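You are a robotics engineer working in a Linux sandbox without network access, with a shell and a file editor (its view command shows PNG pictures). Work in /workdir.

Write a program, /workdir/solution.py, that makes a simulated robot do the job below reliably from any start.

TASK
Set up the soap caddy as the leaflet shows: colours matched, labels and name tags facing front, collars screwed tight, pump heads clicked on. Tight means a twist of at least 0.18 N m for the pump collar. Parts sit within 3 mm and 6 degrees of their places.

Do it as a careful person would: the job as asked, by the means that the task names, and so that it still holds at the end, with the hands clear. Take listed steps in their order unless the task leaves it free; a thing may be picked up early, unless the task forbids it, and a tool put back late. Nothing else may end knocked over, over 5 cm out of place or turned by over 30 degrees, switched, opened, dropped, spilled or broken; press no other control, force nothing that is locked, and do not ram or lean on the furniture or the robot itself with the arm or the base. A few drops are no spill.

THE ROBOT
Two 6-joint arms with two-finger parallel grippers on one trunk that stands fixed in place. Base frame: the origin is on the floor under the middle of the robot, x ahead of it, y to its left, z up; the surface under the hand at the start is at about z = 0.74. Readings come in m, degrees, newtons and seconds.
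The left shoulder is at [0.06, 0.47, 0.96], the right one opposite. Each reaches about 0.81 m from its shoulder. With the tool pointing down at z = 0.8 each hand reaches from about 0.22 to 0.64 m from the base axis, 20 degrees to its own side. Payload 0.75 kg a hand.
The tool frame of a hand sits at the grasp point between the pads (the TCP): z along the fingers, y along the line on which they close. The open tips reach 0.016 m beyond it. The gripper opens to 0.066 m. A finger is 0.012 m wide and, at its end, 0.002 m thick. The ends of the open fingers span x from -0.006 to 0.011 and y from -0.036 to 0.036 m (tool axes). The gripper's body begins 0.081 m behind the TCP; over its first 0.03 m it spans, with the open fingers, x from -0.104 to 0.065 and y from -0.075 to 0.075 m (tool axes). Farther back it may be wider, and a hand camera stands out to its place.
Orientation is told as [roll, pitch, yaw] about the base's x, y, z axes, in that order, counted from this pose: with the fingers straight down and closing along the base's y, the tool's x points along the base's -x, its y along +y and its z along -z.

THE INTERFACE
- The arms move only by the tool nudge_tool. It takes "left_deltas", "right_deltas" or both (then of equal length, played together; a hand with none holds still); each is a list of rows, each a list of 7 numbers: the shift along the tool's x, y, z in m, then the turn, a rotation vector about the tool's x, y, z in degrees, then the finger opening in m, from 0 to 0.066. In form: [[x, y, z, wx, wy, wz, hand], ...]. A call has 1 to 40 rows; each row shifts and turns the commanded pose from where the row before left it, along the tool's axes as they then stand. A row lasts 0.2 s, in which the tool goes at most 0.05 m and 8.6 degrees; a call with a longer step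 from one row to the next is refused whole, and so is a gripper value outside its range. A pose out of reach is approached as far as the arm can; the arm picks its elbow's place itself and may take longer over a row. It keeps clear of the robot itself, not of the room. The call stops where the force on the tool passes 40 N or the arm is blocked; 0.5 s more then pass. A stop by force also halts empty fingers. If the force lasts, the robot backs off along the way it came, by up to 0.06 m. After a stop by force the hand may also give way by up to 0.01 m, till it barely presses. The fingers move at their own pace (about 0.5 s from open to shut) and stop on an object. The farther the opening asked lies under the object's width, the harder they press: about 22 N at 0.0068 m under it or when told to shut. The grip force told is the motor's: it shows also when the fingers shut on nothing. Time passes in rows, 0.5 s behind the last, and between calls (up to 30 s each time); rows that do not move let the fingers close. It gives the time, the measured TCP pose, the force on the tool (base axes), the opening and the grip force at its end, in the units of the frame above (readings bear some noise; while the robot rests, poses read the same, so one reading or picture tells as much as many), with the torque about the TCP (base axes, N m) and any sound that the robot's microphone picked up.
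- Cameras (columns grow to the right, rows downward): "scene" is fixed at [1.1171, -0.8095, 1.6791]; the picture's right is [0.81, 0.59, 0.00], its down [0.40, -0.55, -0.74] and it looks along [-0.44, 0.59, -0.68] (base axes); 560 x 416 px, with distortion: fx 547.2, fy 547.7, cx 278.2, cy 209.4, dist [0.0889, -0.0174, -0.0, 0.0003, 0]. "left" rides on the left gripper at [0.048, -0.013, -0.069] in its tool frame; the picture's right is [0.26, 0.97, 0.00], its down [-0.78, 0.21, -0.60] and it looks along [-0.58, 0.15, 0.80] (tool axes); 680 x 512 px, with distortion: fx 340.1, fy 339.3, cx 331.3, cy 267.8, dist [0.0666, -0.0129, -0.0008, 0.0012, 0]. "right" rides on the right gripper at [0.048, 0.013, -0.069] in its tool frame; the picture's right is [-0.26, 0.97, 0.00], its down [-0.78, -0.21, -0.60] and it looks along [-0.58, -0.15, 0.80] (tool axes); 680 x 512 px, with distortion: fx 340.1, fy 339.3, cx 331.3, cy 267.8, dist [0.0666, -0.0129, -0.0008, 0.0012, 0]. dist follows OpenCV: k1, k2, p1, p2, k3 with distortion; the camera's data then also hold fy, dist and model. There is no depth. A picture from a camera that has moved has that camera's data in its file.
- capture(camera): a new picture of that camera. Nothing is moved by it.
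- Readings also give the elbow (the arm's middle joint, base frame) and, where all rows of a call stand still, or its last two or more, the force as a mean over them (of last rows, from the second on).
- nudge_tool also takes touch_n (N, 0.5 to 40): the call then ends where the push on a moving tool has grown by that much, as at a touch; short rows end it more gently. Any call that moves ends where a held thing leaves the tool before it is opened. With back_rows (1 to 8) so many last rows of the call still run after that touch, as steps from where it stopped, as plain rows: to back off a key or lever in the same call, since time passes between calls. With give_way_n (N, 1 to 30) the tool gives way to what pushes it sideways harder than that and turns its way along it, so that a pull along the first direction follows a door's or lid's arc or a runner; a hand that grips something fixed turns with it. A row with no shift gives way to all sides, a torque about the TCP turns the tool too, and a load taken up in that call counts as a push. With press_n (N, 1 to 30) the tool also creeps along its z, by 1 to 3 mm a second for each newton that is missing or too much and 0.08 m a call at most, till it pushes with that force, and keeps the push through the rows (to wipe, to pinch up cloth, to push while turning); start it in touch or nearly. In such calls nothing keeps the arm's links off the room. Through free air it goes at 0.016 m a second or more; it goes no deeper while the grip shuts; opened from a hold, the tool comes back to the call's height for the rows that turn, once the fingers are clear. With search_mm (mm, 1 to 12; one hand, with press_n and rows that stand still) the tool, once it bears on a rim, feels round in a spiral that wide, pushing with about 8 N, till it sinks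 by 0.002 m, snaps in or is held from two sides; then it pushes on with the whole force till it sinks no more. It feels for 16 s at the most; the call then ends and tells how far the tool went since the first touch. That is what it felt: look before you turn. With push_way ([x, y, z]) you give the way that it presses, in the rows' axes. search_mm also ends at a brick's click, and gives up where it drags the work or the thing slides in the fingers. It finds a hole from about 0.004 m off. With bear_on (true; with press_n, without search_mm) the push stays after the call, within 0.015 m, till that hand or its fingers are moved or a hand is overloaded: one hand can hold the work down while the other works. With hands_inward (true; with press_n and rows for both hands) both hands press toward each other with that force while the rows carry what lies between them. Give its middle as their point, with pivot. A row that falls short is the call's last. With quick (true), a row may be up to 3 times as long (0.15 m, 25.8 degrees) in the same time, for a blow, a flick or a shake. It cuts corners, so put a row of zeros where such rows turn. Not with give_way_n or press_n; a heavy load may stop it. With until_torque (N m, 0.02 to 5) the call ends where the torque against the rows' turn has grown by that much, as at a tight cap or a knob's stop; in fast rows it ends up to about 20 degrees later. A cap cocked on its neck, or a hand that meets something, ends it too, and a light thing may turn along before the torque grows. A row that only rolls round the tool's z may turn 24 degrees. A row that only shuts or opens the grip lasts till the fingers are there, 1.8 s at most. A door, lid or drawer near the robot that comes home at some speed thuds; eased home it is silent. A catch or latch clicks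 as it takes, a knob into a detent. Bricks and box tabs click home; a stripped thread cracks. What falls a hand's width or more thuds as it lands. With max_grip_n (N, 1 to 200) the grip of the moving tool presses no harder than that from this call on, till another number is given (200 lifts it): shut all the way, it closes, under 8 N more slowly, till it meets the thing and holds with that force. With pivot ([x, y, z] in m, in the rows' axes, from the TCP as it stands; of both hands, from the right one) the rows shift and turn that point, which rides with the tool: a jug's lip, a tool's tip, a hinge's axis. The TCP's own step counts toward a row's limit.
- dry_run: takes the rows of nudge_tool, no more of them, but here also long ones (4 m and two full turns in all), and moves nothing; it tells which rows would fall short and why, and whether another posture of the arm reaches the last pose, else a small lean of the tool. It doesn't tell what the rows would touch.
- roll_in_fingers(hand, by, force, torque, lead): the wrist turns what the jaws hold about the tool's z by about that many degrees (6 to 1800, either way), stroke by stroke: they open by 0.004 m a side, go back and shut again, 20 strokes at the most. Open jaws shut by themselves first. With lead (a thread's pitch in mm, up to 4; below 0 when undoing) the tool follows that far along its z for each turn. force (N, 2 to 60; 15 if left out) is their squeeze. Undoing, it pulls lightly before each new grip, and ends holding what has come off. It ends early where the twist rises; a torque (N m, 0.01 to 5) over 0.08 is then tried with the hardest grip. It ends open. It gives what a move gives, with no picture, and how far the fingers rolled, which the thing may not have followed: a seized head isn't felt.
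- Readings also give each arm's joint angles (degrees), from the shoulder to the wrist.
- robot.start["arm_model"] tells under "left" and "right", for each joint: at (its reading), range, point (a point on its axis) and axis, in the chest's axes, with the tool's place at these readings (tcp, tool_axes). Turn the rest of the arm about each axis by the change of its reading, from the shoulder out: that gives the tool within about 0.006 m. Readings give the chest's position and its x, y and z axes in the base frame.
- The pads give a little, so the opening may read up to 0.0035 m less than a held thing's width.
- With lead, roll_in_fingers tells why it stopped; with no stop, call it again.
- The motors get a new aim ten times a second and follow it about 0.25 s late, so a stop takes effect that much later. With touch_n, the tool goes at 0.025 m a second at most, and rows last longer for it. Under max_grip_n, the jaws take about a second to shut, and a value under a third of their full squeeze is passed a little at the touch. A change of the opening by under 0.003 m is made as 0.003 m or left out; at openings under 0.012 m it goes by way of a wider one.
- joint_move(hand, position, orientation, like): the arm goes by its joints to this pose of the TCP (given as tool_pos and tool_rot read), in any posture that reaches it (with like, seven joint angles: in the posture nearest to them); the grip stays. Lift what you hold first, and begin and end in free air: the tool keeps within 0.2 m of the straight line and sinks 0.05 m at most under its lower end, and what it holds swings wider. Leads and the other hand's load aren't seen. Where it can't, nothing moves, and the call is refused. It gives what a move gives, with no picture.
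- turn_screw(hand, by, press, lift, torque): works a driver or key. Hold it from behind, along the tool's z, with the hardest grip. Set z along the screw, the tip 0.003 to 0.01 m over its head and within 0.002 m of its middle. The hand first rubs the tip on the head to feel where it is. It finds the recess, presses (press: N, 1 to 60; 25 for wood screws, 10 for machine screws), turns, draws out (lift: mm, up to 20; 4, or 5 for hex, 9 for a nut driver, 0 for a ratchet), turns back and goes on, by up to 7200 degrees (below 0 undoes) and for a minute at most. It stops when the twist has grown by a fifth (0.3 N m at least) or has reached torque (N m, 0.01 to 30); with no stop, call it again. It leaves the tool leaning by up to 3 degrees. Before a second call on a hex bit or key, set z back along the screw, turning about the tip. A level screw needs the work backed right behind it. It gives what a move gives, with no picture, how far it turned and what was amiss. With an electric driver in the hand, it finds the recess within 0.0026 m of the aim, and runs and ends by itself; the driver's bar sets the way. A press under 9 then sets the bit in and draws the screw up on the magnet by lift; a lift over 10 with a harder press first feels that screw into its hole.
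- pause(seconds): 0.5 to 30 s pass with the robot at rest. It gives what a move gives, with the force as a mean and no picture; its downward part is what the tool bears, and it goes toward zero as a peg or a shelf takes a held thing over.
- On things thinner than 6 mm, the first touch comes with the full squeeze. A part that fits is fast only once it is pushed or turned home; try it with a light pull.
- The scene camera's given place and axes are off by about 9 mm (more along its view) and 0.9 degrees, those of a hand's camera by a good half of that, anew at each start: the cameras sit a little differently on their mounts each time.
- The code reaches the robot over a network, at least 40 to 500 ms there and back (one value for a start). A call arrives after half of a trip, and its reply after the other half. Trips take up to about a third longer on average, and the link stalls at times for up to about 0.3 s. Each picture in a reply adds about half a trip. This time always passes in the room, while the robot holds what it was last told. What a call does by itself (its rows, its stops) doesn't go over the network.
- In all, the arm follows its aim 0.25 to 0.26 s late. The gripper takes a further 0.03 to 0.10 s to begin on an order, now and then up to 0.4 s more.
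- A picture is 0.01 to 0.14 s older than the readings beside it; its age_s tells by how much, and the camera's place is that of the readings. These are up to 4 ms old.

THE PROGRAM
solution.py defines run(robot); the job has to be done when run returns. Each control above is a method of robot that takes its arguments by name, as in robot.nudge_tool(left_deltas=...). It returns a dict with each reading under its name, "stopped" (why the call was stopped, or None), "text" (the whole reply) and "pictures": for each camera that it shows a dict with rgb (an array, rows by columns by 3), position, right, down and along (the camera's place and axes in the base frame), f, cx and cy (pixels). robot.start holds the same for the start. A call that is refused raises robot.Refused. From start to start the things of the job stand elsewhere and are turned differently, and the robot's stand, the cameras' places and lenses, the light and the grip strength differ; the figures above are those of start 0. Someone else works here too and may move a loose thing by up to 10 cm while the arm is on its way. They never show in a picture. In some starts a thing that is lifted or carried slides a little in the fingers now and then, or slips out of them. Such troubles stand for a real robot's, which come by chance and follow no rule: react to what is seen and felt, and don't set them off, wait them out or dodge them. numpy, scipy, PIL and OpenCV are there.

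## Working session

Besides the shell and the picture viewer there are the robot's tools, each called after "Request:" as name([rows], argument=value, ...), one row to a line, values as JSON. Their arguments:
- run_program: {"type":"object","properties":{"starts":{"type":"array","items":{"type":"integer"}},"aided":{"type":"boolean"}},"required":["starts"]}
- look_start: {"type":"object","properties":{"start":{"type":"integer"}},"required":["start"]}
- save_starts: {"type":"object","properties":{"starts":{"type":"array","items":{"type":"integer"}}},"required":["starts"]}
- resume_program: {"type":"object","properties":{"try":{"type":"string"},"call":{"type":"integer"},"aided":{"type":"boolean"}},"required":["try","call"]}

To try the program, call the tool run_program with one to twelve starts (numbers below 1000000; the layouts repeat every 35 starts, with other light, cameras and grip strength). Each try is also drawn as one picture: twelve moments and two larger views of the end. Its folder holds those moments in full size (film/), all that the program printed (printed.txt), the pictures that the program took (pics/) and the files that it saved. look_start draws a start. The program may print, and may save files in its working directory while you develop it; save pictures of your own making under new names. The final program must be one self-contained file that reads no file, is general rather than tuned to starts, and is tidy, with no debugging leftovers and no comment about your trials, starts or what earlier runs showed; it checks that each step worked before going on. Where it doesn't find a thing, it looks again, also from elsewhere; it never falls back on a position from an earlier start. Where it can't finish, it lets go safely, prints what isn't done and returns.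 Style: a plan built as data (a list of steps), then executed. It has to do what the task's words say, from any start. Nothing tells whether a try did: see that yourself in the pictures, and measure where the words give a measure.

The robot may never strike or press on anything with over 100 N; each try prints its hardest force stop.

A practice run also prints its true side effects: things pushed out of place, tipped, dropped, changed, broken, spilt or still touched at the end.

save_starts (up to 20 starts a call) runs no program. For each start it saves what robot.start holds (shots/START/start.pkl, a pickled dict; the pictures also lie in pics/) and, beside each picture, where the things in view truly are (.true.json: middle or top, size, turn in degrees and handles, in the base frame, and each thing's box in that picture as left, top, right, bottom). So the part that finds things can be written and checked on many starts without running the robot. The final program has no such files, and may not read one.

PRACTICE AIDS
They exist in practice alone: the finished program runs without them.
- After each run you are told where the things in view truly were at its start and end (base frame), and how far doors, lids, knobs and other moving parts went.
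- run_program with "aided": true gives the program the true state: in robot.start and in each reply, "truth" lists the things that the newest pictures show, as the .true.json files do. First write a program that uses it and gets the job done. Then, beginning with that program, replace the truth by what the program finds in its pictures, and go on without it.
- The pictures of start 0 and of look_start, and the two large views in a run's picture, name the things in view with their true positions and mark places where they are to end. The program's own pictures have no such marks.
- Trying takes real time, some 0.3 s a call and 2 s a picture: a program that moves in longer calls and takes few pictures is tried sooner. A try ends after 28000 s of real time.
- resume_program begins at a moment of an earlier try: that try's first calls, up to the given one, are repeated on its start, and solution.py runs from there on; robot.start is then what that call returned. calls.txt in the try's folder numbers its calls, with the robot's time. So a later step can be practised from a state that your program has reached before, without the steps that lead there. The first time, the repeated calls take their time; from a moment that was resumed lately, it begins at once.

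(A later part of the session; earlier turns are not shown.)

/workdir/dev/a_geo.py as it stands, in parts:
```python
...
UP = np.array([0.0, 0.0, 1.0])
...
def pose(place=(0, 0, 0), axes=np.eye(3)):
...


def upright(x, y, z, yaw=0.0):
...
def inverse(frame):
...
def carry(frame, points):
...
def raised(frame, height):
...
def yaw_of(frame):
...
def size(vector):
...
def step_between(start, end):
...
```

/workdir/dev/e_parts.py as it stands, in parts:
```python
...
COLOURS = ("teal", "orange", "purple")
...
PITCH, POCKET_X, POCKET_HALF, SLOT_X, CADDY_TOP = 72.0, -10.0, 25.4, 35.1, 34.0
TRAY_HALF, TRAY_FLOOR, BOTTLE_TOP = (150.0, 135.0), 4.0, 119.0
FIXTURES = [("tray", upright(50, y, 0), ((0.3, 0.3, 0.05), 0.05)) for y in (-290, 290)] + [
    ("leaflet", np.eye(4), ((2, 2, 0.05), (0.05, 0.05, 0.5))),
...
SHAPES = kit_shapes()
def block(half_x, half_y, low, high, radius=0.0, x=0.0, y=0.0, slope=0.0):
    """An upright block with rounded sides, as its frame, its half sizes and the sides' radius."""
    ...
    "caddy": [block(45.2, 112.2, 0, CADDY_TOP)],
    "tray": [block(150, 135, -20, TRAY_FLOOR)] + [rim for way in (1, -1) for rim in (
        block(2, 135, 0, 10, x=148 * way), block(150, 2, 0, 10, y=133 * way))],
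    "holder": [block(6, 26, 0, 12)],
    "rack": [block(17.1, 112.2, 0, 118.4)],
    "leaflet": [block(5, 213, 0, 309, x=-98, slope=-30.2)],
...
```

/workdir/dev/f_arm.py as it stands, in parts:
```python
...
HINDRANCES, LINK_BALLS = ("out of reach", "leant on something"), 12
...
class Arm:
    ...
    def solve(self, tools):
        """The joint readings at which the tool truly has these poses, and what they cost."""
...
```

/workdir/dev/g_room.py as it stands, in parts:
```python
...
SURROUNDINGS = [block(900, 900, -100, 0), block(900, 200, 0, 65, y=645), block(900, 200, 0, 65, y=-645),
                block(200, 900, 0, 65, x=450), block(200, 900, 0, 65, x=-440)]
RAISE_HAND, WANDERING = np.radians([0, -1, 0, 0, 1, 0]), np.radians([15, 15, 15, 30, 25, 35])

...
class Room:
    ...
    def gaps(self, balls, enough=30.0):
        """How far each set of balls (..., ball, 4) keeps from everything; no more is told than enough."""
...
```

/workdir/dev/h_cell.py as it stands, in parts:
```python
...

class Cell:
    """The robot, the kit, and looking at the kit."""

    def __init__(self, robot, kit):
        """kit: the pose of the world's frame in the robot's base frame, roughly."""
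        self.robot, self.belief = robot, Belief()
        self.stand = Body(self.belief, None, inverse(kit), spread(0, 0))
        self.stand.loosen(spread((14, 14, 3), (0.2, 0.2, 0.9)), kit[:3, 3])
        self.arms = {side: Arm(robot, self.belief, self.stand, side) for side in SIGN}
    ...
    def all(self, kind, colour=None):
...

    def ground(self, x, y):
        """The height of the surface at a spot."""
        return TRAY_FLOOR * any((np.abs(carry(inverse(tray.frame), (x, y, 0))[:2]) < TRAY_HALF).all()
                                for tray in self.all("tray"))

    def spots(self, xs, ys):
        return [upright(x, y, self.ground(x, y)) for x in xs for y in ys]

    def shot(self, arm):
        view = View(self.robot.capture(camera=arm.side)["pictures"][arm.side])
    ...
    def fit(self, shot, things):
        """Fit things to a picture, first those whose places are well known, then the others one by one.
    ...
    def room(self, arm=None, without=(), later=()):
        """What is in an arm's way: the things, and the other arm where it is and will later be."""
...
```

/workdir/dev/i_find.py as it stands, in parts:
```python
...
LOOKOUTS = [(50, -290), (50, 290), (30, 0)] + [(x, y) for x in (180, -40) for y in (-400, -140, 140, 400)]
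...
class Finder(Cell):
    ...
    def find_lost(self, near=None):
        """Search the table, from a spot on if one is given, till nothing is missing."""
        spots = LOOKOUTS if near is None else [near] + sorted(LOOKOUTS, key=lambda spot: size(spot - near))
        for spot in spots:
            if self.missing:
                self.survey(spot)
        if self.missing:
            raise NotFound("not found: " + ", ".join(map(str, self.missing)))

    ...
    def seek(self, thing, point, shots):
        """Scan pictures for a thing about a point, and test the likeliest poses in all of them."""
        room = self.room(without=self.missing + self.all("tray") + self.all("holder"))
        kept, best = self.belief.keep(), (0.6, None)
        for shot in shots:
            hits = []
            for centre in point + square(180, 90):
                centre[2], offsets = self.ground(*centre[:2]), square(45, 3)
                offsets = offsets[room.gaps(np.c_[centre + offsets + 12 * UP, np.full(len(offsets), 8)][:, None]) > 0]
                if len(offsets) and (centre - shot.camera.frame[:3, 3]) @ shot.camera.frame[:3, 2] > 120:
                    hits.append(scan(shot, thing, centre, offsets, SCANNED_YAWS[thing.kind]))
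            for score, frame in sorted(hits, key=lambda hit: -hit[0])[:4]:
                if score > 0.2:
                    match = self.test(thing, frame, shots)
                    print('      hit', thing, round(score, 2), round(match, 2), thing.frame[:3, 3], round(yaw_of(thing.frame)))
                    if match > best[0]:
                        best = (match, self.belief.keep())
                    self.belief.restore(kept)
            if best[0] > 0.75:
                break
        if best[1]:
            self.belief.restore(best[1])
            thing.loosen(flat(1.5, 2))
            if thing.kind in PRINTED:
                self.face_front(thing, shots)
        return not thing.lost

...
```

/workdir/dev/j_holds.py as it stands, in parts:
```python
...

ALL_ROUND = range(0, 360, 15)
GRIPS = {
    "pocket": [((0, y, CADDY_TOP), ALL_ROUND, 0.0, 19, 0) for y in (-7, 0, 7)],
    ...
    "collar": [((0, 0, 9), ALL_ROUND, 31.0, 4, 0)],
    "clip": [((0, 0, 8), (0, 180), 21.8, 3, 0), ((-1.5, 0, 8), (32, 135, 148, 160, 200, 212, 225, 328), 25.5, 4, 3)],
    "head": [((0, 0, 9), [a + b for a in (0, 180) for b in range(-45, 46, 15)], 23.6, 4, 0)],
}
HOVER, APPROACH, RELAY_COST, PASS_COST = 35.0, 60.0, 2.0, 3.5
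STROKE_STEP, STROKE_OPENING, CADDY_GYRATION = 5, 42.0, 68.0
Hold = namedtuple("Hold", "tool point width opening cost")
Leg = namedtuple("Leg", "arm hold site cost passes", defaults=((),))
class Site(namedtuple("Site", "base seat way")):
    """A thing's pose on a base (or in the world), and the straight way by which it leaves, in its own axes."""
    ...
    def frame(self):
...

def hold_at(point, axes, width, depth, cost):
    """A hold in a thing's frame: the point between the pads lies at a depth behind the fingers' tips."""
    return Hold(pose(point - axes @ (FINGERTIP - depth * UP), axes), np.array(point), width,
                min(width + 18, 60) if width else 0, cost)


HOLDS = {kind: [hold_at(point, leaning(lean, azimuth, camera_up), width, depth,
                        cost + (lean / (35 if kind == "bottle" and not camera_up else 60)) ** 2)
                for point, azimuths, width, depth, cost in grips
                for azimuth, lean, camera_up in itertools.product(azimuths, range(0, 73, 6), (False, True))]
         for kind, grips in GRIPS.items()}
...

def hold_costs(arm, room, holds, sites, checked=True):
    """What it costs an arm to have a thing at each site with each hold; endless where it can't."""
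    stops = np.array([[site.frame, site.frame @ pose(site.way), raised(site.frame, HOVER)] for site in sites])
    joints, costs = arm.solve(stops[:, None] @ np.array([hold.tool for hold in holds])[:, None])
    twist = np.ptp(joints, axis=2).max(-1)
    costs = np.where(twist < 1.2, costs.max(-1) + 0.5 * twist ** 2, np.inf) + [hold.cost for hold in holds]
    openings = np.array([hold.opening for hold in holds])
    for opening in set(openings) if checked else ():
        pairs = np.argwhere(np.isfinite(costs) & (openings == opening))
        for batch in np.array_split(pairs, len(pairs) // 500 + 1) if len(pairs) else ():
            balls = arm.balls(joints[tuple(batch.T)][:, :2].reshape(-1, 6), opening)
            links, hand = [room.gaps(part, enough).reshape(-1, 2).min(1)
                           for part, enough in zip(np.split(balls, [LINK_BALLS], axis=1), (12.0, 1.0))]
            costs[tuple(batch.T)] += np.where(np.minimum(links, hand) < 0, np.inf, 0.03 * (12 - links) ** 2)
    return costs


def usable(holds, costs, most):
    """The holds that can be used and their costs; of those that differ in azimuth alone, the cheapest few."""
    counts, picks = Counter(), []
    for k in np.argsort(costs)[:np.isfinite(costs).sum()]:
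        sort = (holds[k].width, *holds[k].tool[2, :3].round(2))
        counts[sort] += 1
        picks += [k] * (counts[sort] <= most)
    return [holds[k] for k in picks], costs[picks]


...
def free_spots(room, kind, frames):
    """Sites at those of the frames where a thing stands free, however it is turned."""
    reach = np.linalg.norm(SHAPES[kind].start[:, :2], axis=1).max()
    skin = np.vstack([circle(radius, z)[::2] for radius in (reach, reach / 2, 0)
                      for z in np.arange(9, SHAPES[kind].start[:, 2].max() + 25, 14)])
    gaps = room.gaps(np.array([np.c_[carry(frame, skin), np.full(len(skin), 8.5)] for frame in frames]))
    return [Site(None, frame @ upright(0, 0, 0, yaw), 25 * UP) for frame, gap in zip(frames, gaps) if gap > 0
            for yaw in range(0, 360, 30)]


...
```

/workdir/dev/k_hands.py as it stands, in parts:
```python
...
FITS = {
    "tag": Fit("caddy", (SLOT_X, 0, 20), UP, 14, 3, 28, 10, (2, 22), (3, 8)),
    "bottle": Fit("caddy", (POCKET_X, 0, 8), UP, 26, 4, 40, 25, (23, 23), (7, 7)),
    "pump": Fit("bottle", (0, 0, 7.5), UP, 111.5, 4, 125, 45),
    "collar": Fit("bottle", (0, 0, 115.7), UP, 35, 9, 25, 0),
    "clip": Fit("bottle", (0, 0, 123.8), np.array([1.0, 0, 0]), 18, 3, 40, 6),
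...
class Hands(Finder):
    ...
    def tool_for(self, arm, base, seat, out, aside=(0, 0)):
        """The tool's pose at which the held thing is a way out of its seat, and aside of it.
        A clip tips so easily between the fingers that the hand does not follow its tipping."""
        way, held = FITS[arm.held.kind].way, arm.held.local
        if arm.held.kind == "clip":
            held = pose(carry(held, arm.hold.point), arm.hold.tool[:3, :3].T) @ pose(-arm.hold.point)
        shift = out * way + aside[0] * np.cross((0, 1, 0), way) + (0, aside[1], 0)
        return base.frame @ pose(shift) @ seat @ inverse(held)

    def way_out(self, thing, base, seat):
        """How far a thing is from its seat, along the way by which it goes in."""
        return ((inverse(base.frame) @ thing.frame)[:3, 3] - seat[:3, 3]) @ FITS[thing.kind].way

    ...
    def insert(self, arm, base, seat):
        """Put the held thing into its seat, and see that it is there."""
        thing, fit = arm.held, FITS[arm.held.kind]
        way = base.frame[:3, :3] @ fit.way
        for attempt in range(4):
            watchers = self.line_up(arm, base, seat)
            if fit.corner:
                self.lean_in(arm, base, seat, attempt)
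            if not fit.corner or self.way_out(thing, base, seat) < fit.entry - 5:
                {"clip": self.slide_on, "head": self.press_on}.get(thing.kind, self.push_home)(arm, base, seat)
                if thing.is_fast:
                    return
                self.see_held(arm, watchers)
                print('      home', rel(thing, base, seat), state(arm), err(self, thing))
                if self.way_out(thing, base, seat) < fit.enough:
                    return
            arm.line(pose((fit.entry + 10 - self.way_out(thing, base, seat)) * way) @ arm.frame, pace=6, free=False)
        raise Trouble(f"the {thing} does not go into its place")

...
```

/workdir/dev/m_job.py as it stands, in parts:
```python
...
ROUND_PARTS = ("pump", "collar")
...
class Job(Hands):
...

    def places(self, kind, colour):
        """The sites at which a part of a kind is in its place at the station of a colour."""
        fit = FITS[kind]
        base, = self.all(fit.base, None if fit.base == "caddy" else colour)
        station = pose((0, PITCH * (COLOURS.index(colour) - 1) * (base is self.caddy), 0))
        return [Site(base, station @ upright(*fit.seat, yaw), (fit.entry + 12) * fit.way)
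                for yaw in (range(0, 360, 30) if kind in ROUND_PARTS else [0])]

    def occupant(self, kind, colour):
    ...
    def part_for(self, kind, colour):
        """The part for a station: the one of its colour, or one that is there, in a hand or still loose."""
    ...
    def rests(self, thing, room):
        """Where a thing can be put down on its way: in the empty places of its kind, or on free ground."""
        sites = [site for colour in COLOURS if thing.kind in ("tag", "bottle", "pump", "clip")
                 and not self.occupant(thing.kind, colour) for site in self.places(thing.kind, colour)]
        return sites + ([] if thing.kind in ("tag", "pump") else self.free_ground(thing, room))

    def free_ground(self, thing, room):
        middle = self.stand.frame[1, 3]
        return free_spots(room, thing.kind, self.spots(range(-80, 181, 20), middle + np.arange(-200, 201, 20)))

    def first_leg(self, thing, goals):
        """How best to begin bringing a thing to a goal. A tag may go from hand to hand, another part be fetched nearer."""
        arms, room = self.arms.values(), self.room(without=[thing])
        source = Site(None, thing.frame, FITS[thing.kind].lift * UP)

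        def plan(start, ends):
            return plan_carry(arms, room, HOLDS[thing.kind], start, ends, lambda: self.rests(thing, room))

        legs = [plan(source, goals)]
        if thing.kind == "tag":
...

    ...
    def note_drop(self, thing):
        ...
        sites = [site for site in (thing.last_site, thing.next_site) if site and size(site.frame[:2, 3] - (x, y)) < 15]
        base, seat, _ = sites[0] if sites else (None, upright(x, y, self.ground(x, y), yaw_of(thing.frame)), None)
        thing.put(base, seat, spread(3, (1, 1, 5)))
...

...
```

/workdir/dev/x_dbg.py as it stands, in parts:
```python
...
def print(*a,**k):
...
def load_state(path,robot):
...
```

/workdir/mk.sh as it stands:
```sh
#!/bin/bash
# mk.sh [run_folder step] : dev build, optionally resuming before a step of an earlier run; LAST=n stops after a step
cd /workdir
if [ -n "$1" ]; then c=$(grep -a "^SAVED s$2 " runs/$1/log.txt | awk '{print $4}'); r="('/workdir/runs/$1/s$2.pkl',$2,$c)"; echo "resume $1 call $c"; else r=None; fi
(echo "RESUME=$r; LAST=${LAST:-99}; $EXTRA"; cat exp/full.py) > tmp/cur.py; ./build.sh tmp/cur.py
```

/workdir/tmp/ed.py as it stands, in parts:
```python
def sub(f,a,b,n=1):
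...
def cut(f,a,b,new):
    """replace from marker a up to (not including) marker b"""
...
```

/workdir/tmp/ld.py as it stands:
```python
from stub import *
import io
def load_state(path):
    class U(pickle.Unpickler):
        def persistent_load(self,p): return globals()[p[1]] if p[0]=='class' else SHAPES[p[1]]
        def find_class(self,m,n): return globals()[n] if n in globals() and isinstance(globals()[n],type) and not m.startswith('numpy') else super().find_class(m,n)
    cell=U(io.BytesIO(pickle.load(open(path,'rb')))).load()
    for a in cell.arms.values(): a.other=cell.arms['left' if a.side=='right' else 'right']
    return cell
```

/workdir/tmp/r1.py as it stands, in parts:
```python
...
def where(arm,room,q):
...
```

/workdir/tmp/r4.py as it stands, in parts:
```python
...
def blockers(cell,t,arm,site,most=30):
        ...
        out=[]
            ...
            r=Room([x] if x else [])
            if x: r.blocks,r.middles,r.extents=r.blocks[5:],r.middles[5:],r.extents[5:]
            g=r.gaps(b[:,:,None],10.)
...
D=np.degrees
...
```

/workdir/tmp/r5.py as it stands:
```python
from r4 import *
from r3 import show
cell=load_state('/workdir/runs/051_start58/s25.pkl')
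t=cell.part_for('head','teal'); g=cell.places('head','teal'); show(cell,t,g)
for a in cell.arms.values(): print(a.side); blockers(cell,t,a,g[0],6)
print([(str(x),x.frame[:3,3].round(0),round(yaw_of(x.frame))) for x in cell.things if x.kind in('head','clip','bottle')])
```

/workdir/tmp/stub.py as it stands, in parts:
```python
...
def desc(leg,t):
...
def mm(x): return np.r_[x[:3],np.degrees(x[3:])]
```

```bash
cd /workdir; cp -r dev dev_bak4; cd tmp; cat ed.py; cat > p1.py <<'E'
from ed import *
sub('e_parts.py','''    "rack": [block(17.1, 112.2, 0, 118.4)],''','''    "rack": [block(17.1, 112.2, 114, 118.4)] + [block(17.1, 3, 0, 114, y=y) for y in (-109.2, 109.2)],''')
sub('j_holds.py','''    "clip": [((0, 0, 8), (0, 180), 21.8, 3, 0), ((-1.5, 0, 8), (32, 135, 148, 160, 200, 212, 225, 328), 25.5, 4, 3)],''',
'''    "clip": [((0, 0, 8), (0, 180), 21.8, 3, 0),
             ((-1.5, 0, 8), [a + b for a in (0, 180) for b in (-45, -32, -20, 20, 32, 45)], 25.5, 4, WEAK)],''')
sub('j_holds.py','''ALL_ROUND = range(0, 360, 15)
''','''ALL_ROUND, WEAK = range(0, 360, 15), 3.0
''')
cut('j_holds.py','def hold_costs','def usable','''def hold_costs(arm, room, holds, sites, checked=True):
    """What it costs an arm to have a thing at each site with each hold; endless where it can't.
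    A weak hold will do on open ground only. The hand may graze the margin round its balls at a price."""
    stops = np.array([[site.frame, site.frame @ pose(site.way), raised(site.frame, HOVER)] for site in sites])
    joints, costs = arm.solve(stops[:, None] @ np.array([hold.tool for hold in holds])[:, None])
    twist = np.ptp(joints, axis=2).max(-1)
    costs = np.where(twist < 1.2, costs.max(-1) + 0.5 * twist ** 2, np.inf) + [hold.cost for hold in holds]
    costs[np.ix_([site.base is not None for site in sites], [hold.is_weak for hold in holds])] = np.inf
    openings = np.array([hold.opening for hold in holds])
    for opening in set(openings) if checked else ():
        pairs = np.argwhere(np.isfinite(costs) & (openings == opening))
        for batch in np.array_split(pairs, len(pairs) // 500 + 1) if len(pairs) else ():
            balls = arm.balls(joints[tuple(batch.T)][:, :2].reshape(-1, 6), opening)
            links, hand = [room.gaps(part, enough).reshape(-1, 2).min(1)
                           for part, enough in zip(np.split(balls, [LINK_BALLS], axis=1), (12.0, 0.5))]
            costs[tuple(batch.T)] += np.where(np.minimum(links, hand + 1.3) < 0, np.inf,
                                              0.03 * (12 - links) ** 2 + (0.5 - hand) ** 2)
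    return costs


''')
sub('j_holds.py','''Hold = namedtuple("Hold", "tool point width opening cost")''','''Hold = namedtuple("Hold", "tool point width opening cost is_weak")''')
sub('j_holds.py','''                min(width + 18, 60) if width else 0, cost)''','''                min(width + 18, 60) if width else 0, cost + WEAK * is_weak, is_weak)''')
sub('j_holds.py','''def hold_at(point, axes, width, depth, cost):''','''def hold_at(point, axes, width, depth, cost, is_weak=False):''')
cut('j_holds.py','ALL_ROUND, WEAK','HOVER, APPROACH','''ALL_ROUND, WEAK_COST = range(0, 360, 15), 3.0
Grip = namedtuple("Grip", "point azimuths width depth is_weak", defaults=(False,))
GRIPS = {
    "pocket": [Grip((0, y, CADDY_TOP), ALL_ROUND, 0.0, 19) for y in (-7, 0, 7)],
    "head top": [Grip((0, 0, 21), ALL_ROUND, 0.0, -1)],
    "tag": [Grip((0, 0, 30), (0, 180), 44.0, 4), Grip((0, 0, 30), (90, 270), 4.2, 4)],
    "bottle": [Grip((0, 0, 112.5), ALL_ROUND, 23.4, 3)],
    "pump": [Grip((0, 0, 122), ALL_ROUND, 13.2, 4)],
    "collar": [Grip((0, 0, 9), ALL_ROUND, 31.0, 4)],
    "clip": [Grip((0, 0, 8), (0, 180), 21.8, 3),
             Grip((-1.5, 0, 8), [a + b for a in (0, 180) for b in (-45, -32, -20, 20, 32, 45)], 25.5, 4, True)],
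    "head": [Grip((0, 0, 9), [a + b for a in (0, 180) for b in range(-45, 46, 15)], 23.6, 4)],
}
''')
sub('j_holds.py','cost + WEAK * is_weak','cost + WEAK_COST * is_weak')
sub('j_holds.py','''                        cost + (lean / (35 if kind == "bottle" and not camera_up else 60)) ** 2)
                for point, azimuths, width, depth, cost in grips''','''                        (lean / (35 if kind == "bottle" and not camera_up else 60)) ** 2, is_weak)
                for point, azimuths, width, depth, is_weak in grips''')
# rests on other stems at any yaw
sub('m_job.py','''    def places(self, kind, colour):
        """The sites at which a part of a kind is in its place at the station of a colour."""''','''    def places(self, kind, colour, any_way_round=False):
        """The sites at which a part of a kind is in its place at the station of a colour."""''')
sub('m_job.py','''(range(0, 360, 30) if kind in ROUND_PARTS else [0])]''','''(range(0, 360, 30) if kind in ROUND_PARTS or any_way_round else [0])]''')
sub('m_job.py','''        sites = [site for colour in COLOURS if thing.kind in ("tag", "bottle", "pump", "clip")
                 and not self.occupant(thing.kind, colour) for site in self.places(thing.kind, colour)]''',
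'''        sites = [site for colour in COLOURS if thing.kind in ("tag", "bottle", "pump", "clip") and colour != thing.colour
                 and not self.occupant(thing.kind, colour) for site in self.places(thing.kind, colour, thing.kind == "clip")]''')
sub('m_job.py','''        source = Site(None, thing.frame, FITS[thing.kind].lift * UP)

        def plan''','''        source = Site(thing.parent, thing.local, FITS[thing.kind].lift * UP)

        def plan''')
sub('k_hands.py','''        return base.frame @ pose(shift) @ seat @ inverse(held)''','''        return base.frame @ seat @ pose(shift) @ inverse(held)''')
sub('k_hands.py','''        return ((inverse(base.frame) @ thing.frame)[:3, 3] - seat[:3, 3]) @ FITS[thing.kind].way''','''        return (inverse(base.frame @ seat) @ thing.frame)[:3, 3] @ FITS[thing.kind].way''')
sub('k_hands.py','''        way = base.frame[:3, :3] @ fit.way''','''        way = (base.frame @ seat)[:3, :3] @ fit.way''')
E
python3 p1.py; cd ..; ./mk.sh; cat tmp/stub.py | head -20; cd tmp; python3 r3.py;  python3 r5.py | head -6
```

```text
def sub(f,a,b,n=1):
    p='/workdir/dev/'+f; s=open(p).read(); assert s.count(a)>=1,(f,a); assert n==0 or s.count(a)==1,('many',f,a); open(p,'w').write(s.replace(a,b))
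def cut(f,a,b,new):
    """replace from marker a up to (not including) marker b"""
    p='/workdir/dev/'+f; s=open(p).read(); assert s.count(a)==1,(f,a,s.count(a)); i=s.index(a); j=len(s) if b is None else s.index(b,i+1); open(p,'w').write(s[:i]+new+s[j:])
from lib import *
def desc(leg,t):
    if leg.arm is None: return 'NONE'
    z=-(t.frame@leg.hold.tool)[:3,2]; return f"{leg.arm.side[0]}{D(np.arccos(min(z[2],1))):.0f}{'u' if leg.hold.tool[2,0]>0 else 'd'}:{leg.cost:.1f}"
class Stub:
    def __init__(s,n): s.start=pickle.load(open(f'/workdir/shots/{n}/start.pkl','rb'))
def stub(n):
    tr=json.load(open(f'/workdir/shots/{n}/pics/000_scene.true.json'))['things']
    b=np.mean([t['centre'] for t in tr if t['name']=='square pump bottle'],0)*1000; p=np.mean([t['centre'] for t in tr if t['name']=='dip tube pump'],0)*1000
    d=p-b; yaw=np.arctan2(d[1],d[0])-np.arctan2(580,-22); o=b+spin([0,0,yaw])@[40,290,0]; o[2]=740; K=pose(o,spin([0,0,yaw]))
    cell=Job(Stub(n),K); cell.K=K
    def put(t,T): t.put(None,T,spread(0,0)); t.lost=False
    put(cell.all('caddy')[0],upright(30,0,0))
    for i,(k,yw,hy) in enumerate(zip((-1,0,1),(4,8,-6),(15,-10,0))):
        for kind,x,cols,a in(('bottle',-40,('purple','teal','orange'),yw),('tag',55,('orange','purple','teal'),0),('clip',130.3,('teal','orange','purple'),0)):
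            put(cell.all(kind,cols[i])[0],upright(x,-290+k*85,4,a))
        put(cell.all('holder')[i],upright(55,-290+k*85,4)); put(cell.all('collar')[i],upright(35,290+k*85,4)); put(cell.all('head')[i],upright(115,290+k*85,4,hy))
    for kind,name,mid in(('collar','pump collar',0),('head','press-on pump head',13.3)):
        for t,u in zip(cell.all(kind),[u for u in tr if u['name']==name]):
            c=carry(inverse(K),1000*np.array(u['centre'])); a=u['yaw']-90-D(yaw); near=min(cell.all(kind),key=lambda t:size(t.frame[:2,3]-c[:2])); put(near,upright(c[0],c[1],4,a)@pose((-mid,0,0)))Traceback (most recent call last):
  File "/workdir/tmp/r3.py", line 14, in <module>
    cell=load_state(f'/workdir/runs/051_start{run}/s{k}.pkl'); print('#',run)
  File "/workdir/tmp/ld.py", line 7, in load_state
    cell=U(io.BytesIO(pickle.load(open(path,'rb')))).load()
TypeError: Hold.__new__() missing 1 required positional argument: 'is_weak'
Traceback (most recent call last):
  File "/workdir/tmp/r5.py", line 3, in <module>
    cell=load_state('/workdir/runs/051_start58/s25.pkl')
  File "/workdir/tmp/ld.py", line 7, in load_state
    cell=U(io.BytesIO(pickle.load(open(path,'rb')))).load()
TypeError: Hold.__new__() missing 1 required positional argument: 'is_weak'
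```

```bash
cd /workdir/tmp; python3 - <<'E'
from ed import *
sub('j_holds.py','"tool point width opening cost is_weak")','"tool point width opening cost is_weak", defaults=(False,))')
E
cd ..; ./mk.sh; cd tmp; cat lib.py | head; python3 r3.py;  python3 r5.py | head -6
```

```text
import sys,pickle,json,time,glob
sys.path.insert(0,'/workdir/tmp')
from mont import mont,load
for f in sorted(glob.glob('/workdir/dev/[a-w]_*.py')): exec(compile(open(f).read(),f,'exec'))
np.set_printoptions(precision=3,suppress=True,linewidth=200)
D=np.degrees
def draw(view,outs,k=1,col=(255,0,0),im=None):
    if im is None: im=cv2.resize(view.rgb,None,fx=k,fy=k,interpolation=cv2.INTER_CUBIC)
    for o in outs:
        for p in o.pixels: cv2.circle(im,tuple(((p+.5)*k*8-4).astype(int)),7,col,-1,cv2.LINE_AA,3)
# 100
purple clip [ 131. -206.    4.] 0 parent None stand [-519. -152. -741.] 0.5 caddy [-43. -15.] 1.5
   src right kin 22 4.2 free 5 4.9 r48d:4.9
   src left kin 0 inf free 0 inf 
   goal right kin 0 inf free 0 inf 
   goal left kin 36 0.0 free 21 0.0 
  leg 14.411317610177331 ('r48d:14.4', array([   0., -340.,    4.])) 1.2
# 104
purple clip [ 131. -206.    4.] 0 parent None stand [-570.  -35. -742.] -0.3 caddy [-41. -37.] 1.0
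   src right kin 25 1.6 free 8 2.2 r54d:2.2
   src left kin 0 inf free 0 inf 
   goal right kin 0 inf free 0 inf 
   goal left kin 20 0.2 free 5 0.3 
  leg inf None 0.7
# 43
purple clip [ 131. -206.    4.] 0 parent None stand [-565.  -35. -740.] -0.4 caddy [-41.  -0.] 0.7
   src right kin 33 1.3 free 11 1.5 r48d:1.5
   src left kin 0 inf free 0 inf 
   goal right kin 0 inf free 0 inf 
   goal left kin 23 0.1 free 8 0.1 
  leg inf None 0.6
# 103
purple clip [ 130. -206.    4.] 0 parent None stand [-567.  -35. -741.] -0.1 caddy [-42.   4.] 0.6
   src right kin 35 1.2 free 12 1.4 r48d:1.4
   src left kin 0 inf free 0 inf 
   goal right kin 0 inf free 0 inf 
   goal left kin 22 0.1 free 7 0.2 
  leg inf None 0.6
# 92
orange clip [ 130. -291.    4.] 0 parent None stand [-518. -144. -742.] 0.7 caddy [-42. -33.] 1.1
   src right kin 51 0.4 free 29 0.4 r36u:0.4
   src left kin 0 inf free 0 inf 
   goal right kin 0 inf free 0 inf 
   goal left kin 28 0.0 free 13 0.0 
  leg 4.762449859870043 ('r36d:4.8', array([ -52., -105.,  132.])) 0.3
head [115. 206.   4.] 15 parent None stand [-516.   72. -741.] -0.2 caddy [-38.  14.] -2.1
   src right kin 0 inf free 0 inf 
   src left kin 46 0.3 free 13 0.3 l30d:0.3
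   goal right kin 230 0.0 free 162 0.0 
   goal left kin 25 0.9 free 3 0.9 
  leg inf None 0.9
```

```bash
cd /workdir/tmp; cat > r7.py <<'E'
from r4 import *
cell=load_state('/workdir/runs/051_start58/s25.pkl')
t=cell.part_for('head','teal'); g=cell.places('head','teal'); room=cell.room(without=[t]); L=cell.arms['left']; H=HOLDS['head']
rests=cell.rests(t,room); print(len(rests))
src=Site(None,t.frame,25*UP)
f=usable(H,hold_costs(L,room,H,[src])[0],2); b=usable(H,hold_costs(L,room,H,g)[0],2)
print([desc(Leg(L,h,src,c),t) for h,c in zip(*f)],[desc(Leg(L,h,src,c),t) for h,c in zip(*b)])
for chk in (False,True):
  cf=hold_costs(L,room,f[0],rests,chk).min(1); cb=hold_costs(L,room,b[0],rests,chk).min(1); print(np.isfinite(cf).sum(),np.isfinite(cb).sum(),np.isfinite(cf+cb).sum())
  if not chk: ks=np.argsort(cf+cb)[:3]
for k in ks:
  print(rests[k].frame[:3,3],yaw_of(rests[k].frame)); H0=HOLDS['head']; HOLDS['head']=b[0]; blockers(cell,t,L,rests[k]); HOLDS['head']=H0
E
python3 r7.py
```

```text
924
['l30d:0.3', 'l30d:0.3', 'l36d:0.4', 'l36d:0.4', 'l42d:0.5', 'l24d:0.6', 'l42d:0.7', 'l42u:0.8', 'l24d:0.9'] ['l48d:0.9', 'l54d:1.4', 'l42u:2.0']
12 9 6
0 0 0
[60.    92.003  0.   ] -30.00000000000003
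   lean 48 az 105 down w23.6 c1.1 caddy:-8.0@76
   lean 54 az 105 down w23.6 c1.2 None:0.9@27 tray:-3.9@27 caddy:-6.5@76
   lean 42 az 105 up w23.6 c1.3 tray:-3.5@31 caddy:-5.9@71 purple tag:0.9@73
[80.    92.003  0.   ] 0.0
   lean 48 az 135 down w23.6 c1.4 tray:0.7@27 rack:-4.9@34 caddy:-4.6@82 purple bottle:-14.5@19 purple tag:-11.0@82
[60.    72.003  0.   ] 0.0
   lean 48 az 135 down w23.6 c1.5 rack:-16.4@34 pump:-15.5@19 caddy:-10.4@76 purple bottle:-33.9@19 purple tag:-15.6@76 collar:-11.2@12
```

```bash
cd /workdir/tmp; cat >> r7.py <<'E'
print(sorted({tuple(s.frame[:2,3].round().astype(int).tolist()) for s in rests}))
E
python3 r7.py | tail -1
```

```text
[(60, -108), (60, -88), (60, -68), (60, -48), (60, -28), (60, -8), (60, 12), (60, 32), (60, 52), (60, 72), (60, 92), (80, -108), (80, -88), (80, -68), (80, -48), (80, -28), (80, -8), (80, 12), (80, 32), (80, 52), (80, 72), (80, 92), (100, -108), (100, -88), (100, -68), (100, -48), (100, -28), (100, -8), (100, 12), (100, 32), (100, 52), (100, 72), (100, 92), (120, -108), (120, -88), (120, -68), (120, -48), (120, -28), (120, -8), (120, 12), (120, 32), (120, 52), (120, 72), (120, 92), (140, -108), (140, -88), (140, -68), (140, -48), (140, -28), (140, -8), (140, 12), (140, 32), (140, 52), (140, 72), (140, 92), (160, -108), (160, -88), (160, -68), (160, -48), (160, -28), (160, -8), (160, 12), (160, 32), (160, 52), (160, 72), (160, 92), (180, -108), (180, -88), (180, -68), (180, -48), (180, -28), (180, -8), (180, 12), (180, 32), (180, 52), (180, 72), (180, 92)]
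```

```bash
cd /workdir/tmp; cat > r8.py <<'E'
from ld import *
for run,k in ((58,25),(100,21),(104,21),(43,21),(66,33),(82,33)):
    cell=load_state(f'/workdir/runs/051_start{run}/s{k}.pkl')
    for t in cell.things:
        if t.kind in('tray','rack','leaflet','caddy'): print(run,t.kind,mm(step_between(np.eye(4),t.frame)).round(2),end=' | ')
    print()
E
python3 r8.py | sed -E 's/\[ +/[/g; s/  +/ /g'
```

```text
58 tray [50.02 -291.34 0.23 0.39 -0.05 -0.15] | 58 tray [50.09 291.26 0.27 -0.3 0.07 0.15] | 58 leaflet [-0.68 0.23 0.01 -0.03 0.11 0.01] | 58 rack [-62.23 290.37 0. 0.01 -0.01 0.12] | 58 caddy [-38.02 13.56 0.14 0.05 0.07 -2.07] | 
100 tray [50.69 -291.17 0.07 0.38 0.04 -0.06] | 100 tray [49.77 291.1 0.34 -0.41 -0.17 -0.08] | 100 leaflet [-6.51 1.67 -0.13 0.18 -0.03 1.28] | 100 rack [-62.62 290.35 0.08 -0.03 0.01 -0.09] | 100 caddy [-42.98 -14.74 0.04 0.04 -0.16 1.47] | 
104 tray [50.56 -291.14 0.06 0.51 0.13 -0.01] | 104 tray [49.87 291.18 0.06 -0.44 0.02 -0.13] | 104 leaflet [-0.97 0.51 -0.02 -0.08 0.14 0.27] | 104 rack [-62.76 290.4 0.08 0.02 0. -0. ] | 104 caddy [-40.9 -37.15 0.13 0.04 -0.23 1.03] | 
43 tray [50.14 -291.4 0.18 0.46 0.11 -0.16] | 43 tray [49.93 291.43 0.12 -0.38 -0.05 0.13] | 43 leaflet [-0.33 0.23 0.02 -0.03 0.15 0.08] | 43 rack [-62.34 290.06 0.06 -0.03 0.03 0.11] | 43 caddy [-41.38 -0.35 0.27 0.09 -0.22 0.69] | 
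66 tray [50.29 -291.7 0.14 0.45 -0.01 -0.26] | 66 tray [49.98 291.58 0.07 -0.38 -0.11 0.18] | 66 leaflet [-0.15 -0.9 0.08 0.11 0.08 -0.04] | 66 rack [-62.37 290.43 0.05 0.02 0.01 0.11] | 66 caddy [-40.85 3.37 0.47 0.02 -0.16 0.68] | 
82 tray [50.08 -291.87 0.26 0.37 -0.06 -0.14] | 82 tray [50.11 291.61 0.19 -0.4 0.02 0.16] | 82 leaflet [-0.15 -0.36 0.04 0.05 0.12 -0.01] | 82 rack [-62.29 290.84 0.05 -0. -0. 0. ] | 82 caddy [-40.33 40.07 0.38 0.12 -0.35 -0.05] | 
```

```bash
cd /workdir/tmp; cat > p2.py <<'E'
from ed import *
sub('e_parts.py','''    "tray": [block(150, 135, -20, TRAY_FLOOR)] + [rim for way in (1, -1) for rim in (
        block(2, 135, 0, 10, x=148 * way), block(150, 2, 0, 10, y=133 * way))],
''','''    "tray": [],
''')
sub('e_parts.py','''FIXTURES = [("tray", upright(50, y, 0), ((0.3, 0.3, 0.05), 0.05)) for y in (-290, 290)] + [''','''TRAYS = np.array([(50.0, -290.0), (50.0, 290.0)])
FIXTURES = [("tray", upright(*middle, 0), ((0.3, 0.3, 0.05), 0.05)) for middle in TRAYS] + [''')
sub('g_room.py','''block(200, 900, 0, 65, x=450), block(200, 900, 0, 65, x=-440)]
''','''block(200, 900, 0, 65, x=450), block(200, 900, 0, 65, x=-440),
                *[block(*TRAY_HALF, -20, TRAY_FLOOR, 0, x, y) for x, y in TRAYS],
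                *[rim for x, y in TRAYS for way in (1, -1) for rim in (
                    block(2, 135, 0, 10, 0, x + 148 * way, y), block(150, 2, 0, 10, 0, x, y + 133 * way))]]
''')
sub('h_cell.py','''    def ground(self, x, y):
        """The height of the surface at a spot."""
        return TRAY_FLOOR * any((np.abs(carry(inverse(tray.frame), (x, y, 0))[:2]) < TRAY_HALF).all()
                                for tray in self.all("tray"))

    def spots(self, xs, ys):
        return [upright(x, y, self.ground(x, y)) for x in xs for y in ys]

''','')
sub('h_cell.py','''class Cell:''','''def ground(x, y):
    """The height of the surface at a spot."""
    return TRAY_FLOOR * (np.abs(TRAYS - (x, y)) < TRAY_HALF).all(1).any()


def spots(xs, ys):
    return [upright(x, y, ground(x, y)) for x in xs for y in ys]


class Cell:''')
for f in ('i_find.py','m_job.py'):
    sub(f,'self.ground(','ground(',0)
sub('m_job.py','self.spots(','spots(',0)
sub('i_find.py','''self.missing + self.all("tray") + self.all("holder"))''','''self.missing + self.all("holder"))''')
sub('i_find.py','''np.c_[centre + offsets + 12 * UP, np.full(len(offsets), 8)]''','''np.c_[centre + offsets + 19 * UP, np.full(len(offsets), 8)]''')
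sub('i_find.py','''        spots = LOOKOUTS if near is None else [near] + sorted(LOOKOUTS, key=lambda spot: size(spot - near))
        for spot in spots:''','''        for spot in LOOKOUTS if near is None else [near] + sorted(LOOKOUTS, key=lambda spot: size(spot - near)):''')
sub('j_holds.py','np.arange(9, SHAPES','np.arange(10, SHAPES')
E
python3 p2.py; sed -i 's/r.blocks\[5:\],r.middles\[5:\],r.extents\[5:\]/r.blocks[15:],r.middles[15:],r.extents[15:]/' r4.py; python3 r5.py | sed -n 6p; cat > r9.py <<'E'
from r4 import *
for run in (104,43,103,100):
    cell=load_state(f'/workdir/runs/051_start{run}/s21.pkl'); print('#',run)
    t=cell.part_for('clip','purple'); room=cell.room(without=[t]); H=HOLDS['clip']
    def lst(a,s): c=hold_costs(a,room,H,[s])[0]; return ' '.join(f"{D(np.arccos(-H[k].tool[2,2])):.0f}{'u' if H[k].tool[2,0]>0 else 'd'}{'B' if H[k].tool[0,2]>0 else 'F'}:{c[k]:.1f}" for k in np.argsort(c)[:4] if np.isfinite(c[k]) and not H[k].is_weak)
    R,L=cell.arms['right'],cell.arms['left']
    print('src',lst(R,Site(None,t.frame,40*UP)),'goal',lst(L,cell.places('clip','purple')[0]))
    for col in ('teal','orange'):
        for s in cell.places('clip',col,True):
            r,l=lst(R,s),lst(L,s)
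            if r and l: print('  ',col,round(yaw_of(s.seat)),'R',r,'| L',l)
E
python3 r9.py
```

```text
  leg 4.093343601137244 ('l30d:4.1', array([ 80., 212.,   4.])) 0.5
# 104
src 54dB:1.6 goal 30dB:0.3 24dB:0.3 36dB:0.4 42dB:0.5
   teal 150 R 36dF:1.0 30dF:1.2 42dF:4.9 | L 42dF:4.6
   orange 90 R 54uB:0.9 48uB:0.9 42uB:1.1 | L 42uF:0.5 42dF:0.5 36uF:0.6 48uF:0.7
   orange 180 R 36dF:3.7 | L 36dF:3.9
   orange -90 R 48uF:0.7 42uF:0.7 48dF:0.7 54uF:0.8 | L 48uB:0.7 42uB:0.7 54uB:0.8 36uB:1.0
# 43
src 54dB:1.3 48dB:1.4 goal 18dB:0.1 24dB:0.2 12uB:0.2 30dB:0.3
   teal 90 R 36uB:0.5 42uB:0.5 42dB:0.5 36dB:0.6 | L 42dF:1.8
   orange 90 R 54uB:1.3 48uB:1.6 | L 30uF:0.3 30dF:0.3 36uF:0.4 36dF:0.4
   orange -90 R 54uF:0.9 54dF:1.0 48uF:1.0 60uF:1.0 | L 36uB:0.4 36dB:0.4 42uB:0.5 30uB:0.5
# 103
src 54dB:1.2 48dB:1.4 goal 18dB:0.2 24dB:0.2 30dB:0.3 36dB:0.4
   teal 90 R 42uB:0.5 42dB:0.5 36uB:0.6 48uB:0.6 | L 42dF:1.7
   orange 90 R 54uB:1.4 | L 36uF:0.4 36dF:0.4 30uF:0.4 42uF:0.5
   orange -90 R 54uF:0.9 54dF:1.0 60uF:1.0 60dF:1.0 | L 36uB:0.4 42uB:0.5 36dB:0.5 30uB:0.7
# 100
src  goal 0dF:0.0 0dF:0.0 0dF:0.0 0dF:0.0
   teal 30 R 42dB:0.7 48dB:0.7 36dB:1.2 | L 24uB:0.3 18uB:0.3 30dB:0.3 24dB:0.3
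   teal 60 R 42dB:0.5 48dB:0.8 48uB:0.8 36dB:0.9 | L 24dF:0.3 30dF:0.3 18uF:0.4 18dF:0.4
   teal 90 R 48uB:0.8 54uB:0.8 54dB:0.9 48dB:0.9 | L 12uF:0.1 12dF:0.1 18uF:0.1 18dF:0.1
   teal -150 R 36dF:0.5 42dF:0.5 30dF:1.1 | L 30dF:0.3 24dF:0.3 36dF:0.4 18dF:0.4
   teal -120 R 36dF:0.4 42dF:0.5 30dF:0.7 48dF:1.0 | L 24uB:0.3 24dB:0.3 30dB:0.3 30uB:0.3
   teal -90 R 42uF:0.6 48uF:0.7 48dF:0.7 42dF:0.7 | L 18uB:0.1 18dB:0.1 24uB:0.2 24dB:0.2
   orange -90 R 60uF:1.5 60dF:1.7 66uF:1.7 72uF:2.0 | L 0dF:0.0 0dF:0.0 0dF:0.0 0dF:0.0
```

```bash
cd /workdir/runs; grep -a "^==" 05[01]*/log.txt | sed -E 's/\[ +/[/g; s/  +/ /g; s/\/log.txt:==//' | awk '{z=$(NF-2); gsub(/\]/,"",z); if (z=="") z=$(NF-3); if ($(NF-2)=="]") z=$(NF-3); if (z+0<6) print}' | cut -c1-120; cat ../tmp/dry7.py
```

```text
050_start100 orange bottle right lean 12 az 250 up w23.4 cost 0.09 [-170. -280. 0.] passes 0
050_start103 orange bottle right lean 6 az 265 up w23.4 cost 0.03 [-170. -280. 0.] passes 0
050_start103 purple clip right lean 48 az 180 down w21.8 cost 14.46 [0. -250. 4.] passes 0
050_start103 straighten orange clip [5.08 -0.9 -0.1 -0. 0.03 0.96]
050_start43 orange bottle right lean 6 az 264 up w23.4 cost 0.03 [-170. -280. 0.] passes 0
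050_start43 purple clip right lean 48 az 180 down w21.8 cost 9.45 [0. -280. 4.] passes 0
050_start45 straighten teal clip [-0.26 0.65 -0. 0. 0. 5.72]
050_start54 orange bottle right lean 6 az 265 up w23.4 cost 0.03 [-170. -280. 0.] passes 0
050_start54 head left lean 6 az 129 down w23.6 cost 5.48 [40. 310. 4.] passes 0
050_start54 head left lean 18 az 135 down w23.6 cost 4.92 [60. 89.31 0. ] passes 0
050_start54 head left lean 24 az 165 down w23.6 cost 3.44 [60. 89.07 0. ] passes 0
050_start57 orange bottle right lean 12 az 250 up w23.4 cost 0.09 [-170. -280. 0.] passes 0
050_start63 orange bottle right lean 12 az 250 up w23.4 cost 0.09 [-170. -280. 0.] passes 0
050_start66 orange bottle right lean 6 az 264 up w23.4 cost 0.03 [-170. -280. 0.] passes 0
050_start66 teal bottle right lean 0 az 348 down w23.4 cost 0.01 [-170. -370. 0.] passes 0
050_start66 teal bottle right lean 1 az 30 down w23.4 cost 0.01 [-170. -370. 0.] passes 0
051_start100 orange bottle right lean 12 az 249 up w23.4 cost 0.09 [-170. -280. 0.] passes 0
051_start100 purple bottle right lean 12 az 319 up w23.4 cost 3.12 [-40. -215.26 4. ] passes 0
051_start103 orange bottle right lean 6 az 264 up w23.4 cost 0.03 [-170. -280. 0.] passes 0
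051_start103 purple clip right lean 48 az 180 down w21.8 cost 16.02 [0. -280. 4.] passes 0
051_start104 orange bottle right lean 6 az 249 up w23.4 cost 0.03 [-170. -280. 0.] passes 0
051_start104 collar left lean 30 az 75 down w31.0 cost 8.04 [80. 104.31 0. ] passes 0
051_start40 head left lean 30 az 281 down w23.6 cost 3.23 [80. 104.49 0. ] passes 0
051_start43 orange bottle right lean 6 az 279 up w23.4 cost 0.03 [-170. -280. 0.] passes 0
051_start43 purple clip right lean 48 az 180 down w21.8 cost 15.52 [0. -310. 4.] passes 0
051_start54 orange bottle right lean 6 az 265 up w23.4 cost 0.03 [-170. -280. 0.] passes 0
051_start54 purple clip right lean 48 az 180 down w21.8 cost 12.80 [0. -310. 4.] passes 0
051_start57 orange bottle right lean 12 az 264 up w23.4 cost 0.09 [-170. -280. 0.] passes 0
051_start58 collar left lean 24 az 75 down w31.0 cost 10.54 [80. 249.62 4. ] passes 0
051_start58 collar left lean 42 az 210 down w31.0 cost 5.84 [160. 249.59 4. ] passes 0
051_start63 orange bottle right lean 12 az 250 up w23.4 cost 0.09 [-170. -280. 0.] passes 0
051_start66 orange bottle right lean 6 az 264 up w23.4 cost 0.03 [-170. -280. 0.] passes 0
051_start66 teal bottle right lean 0 az 356 down w23.4 cost 0.01 [-170. -370. 0.] passes 0
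051_start66 straighten orange clip [1.44 -0.27 -0.06 -0.01 0.03 4.31]
051_start82 straighten orange clip [2.57 0.14 -0.11 -0. 0.04 -2.66]
051_start92 orange bottle right lean 12 az 265 up w23.4 cost 0.09 [-170. -280. 0.] passes 0
from stub import *
import builtins
def plan(cell,carries):
    out=[]
    for kind,c in carries:
        th,goals=cell.part_for(kind,c),cell.places(kind,c); leg=cell.first_leg(th,goals)
        out.append(desc(leg,th)+(f'P{len(leg.passes)}' if leg.passes else '')+(('*' if leg.site.base is None else '+') if leg.arm and not any(leg.site is g for g in goals) else ''))
        if leg.passes:
            a=leg.arm; a.held,a.hold=th,leg.hold; th.put(a.tool,inverse(leg.hold.tool),spread(0,0))
            for h in leg.passes:
                q=plan_meeting(a,cell.room(),h); out[-1]+='!' if q is None else '.'
                a.held=None; a=a.other; a.held,a.hold=th,h; th.put(a.tool,inverse(h.tool),spread(0,0))
            a.held=None
        th.put(goals[0].base,goals[0].seat.copy(),spread(0,0))
    return ' '.join(out)
for n in map(int,sys.argv[1].split(',')):
    cell=stub(n); t0=time.time(); moved=[]
    def bring(b,goals):
        leg=cell.first_leg(b,goals); b.local=leg.site.frame; moved.append((str(b),leg.site.frame[:2,3],desc(leg,b)))
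    cell.bring=bring
    for c in COLOURS: cell.clear_way(c)
    costs=[cell.rehearse(CARRIES['tag'],s,AFTER_TAGS) for s in CADDY_SPOTS]; cell.caddy.local=CADDY_SPOTS[np.argmin(costs)]
    print(n,cell.K[:2,3].round(),moved,np.round(costs,1),cell.caddy.local[:2,3],plan(cell,CARRIES['tag']))
    costs=[cell.rehearse(AFTER_TAGS,s,()) for s in CADDY_SPOTS]; cell.caddy.local=CADDY_SPOTS[np.argmin(costs)]
    print('    ',np.round(costs),cell.caddy.local[:2,3],plan(cell,AFTER_TAGS),round(time.time()-t0))
```

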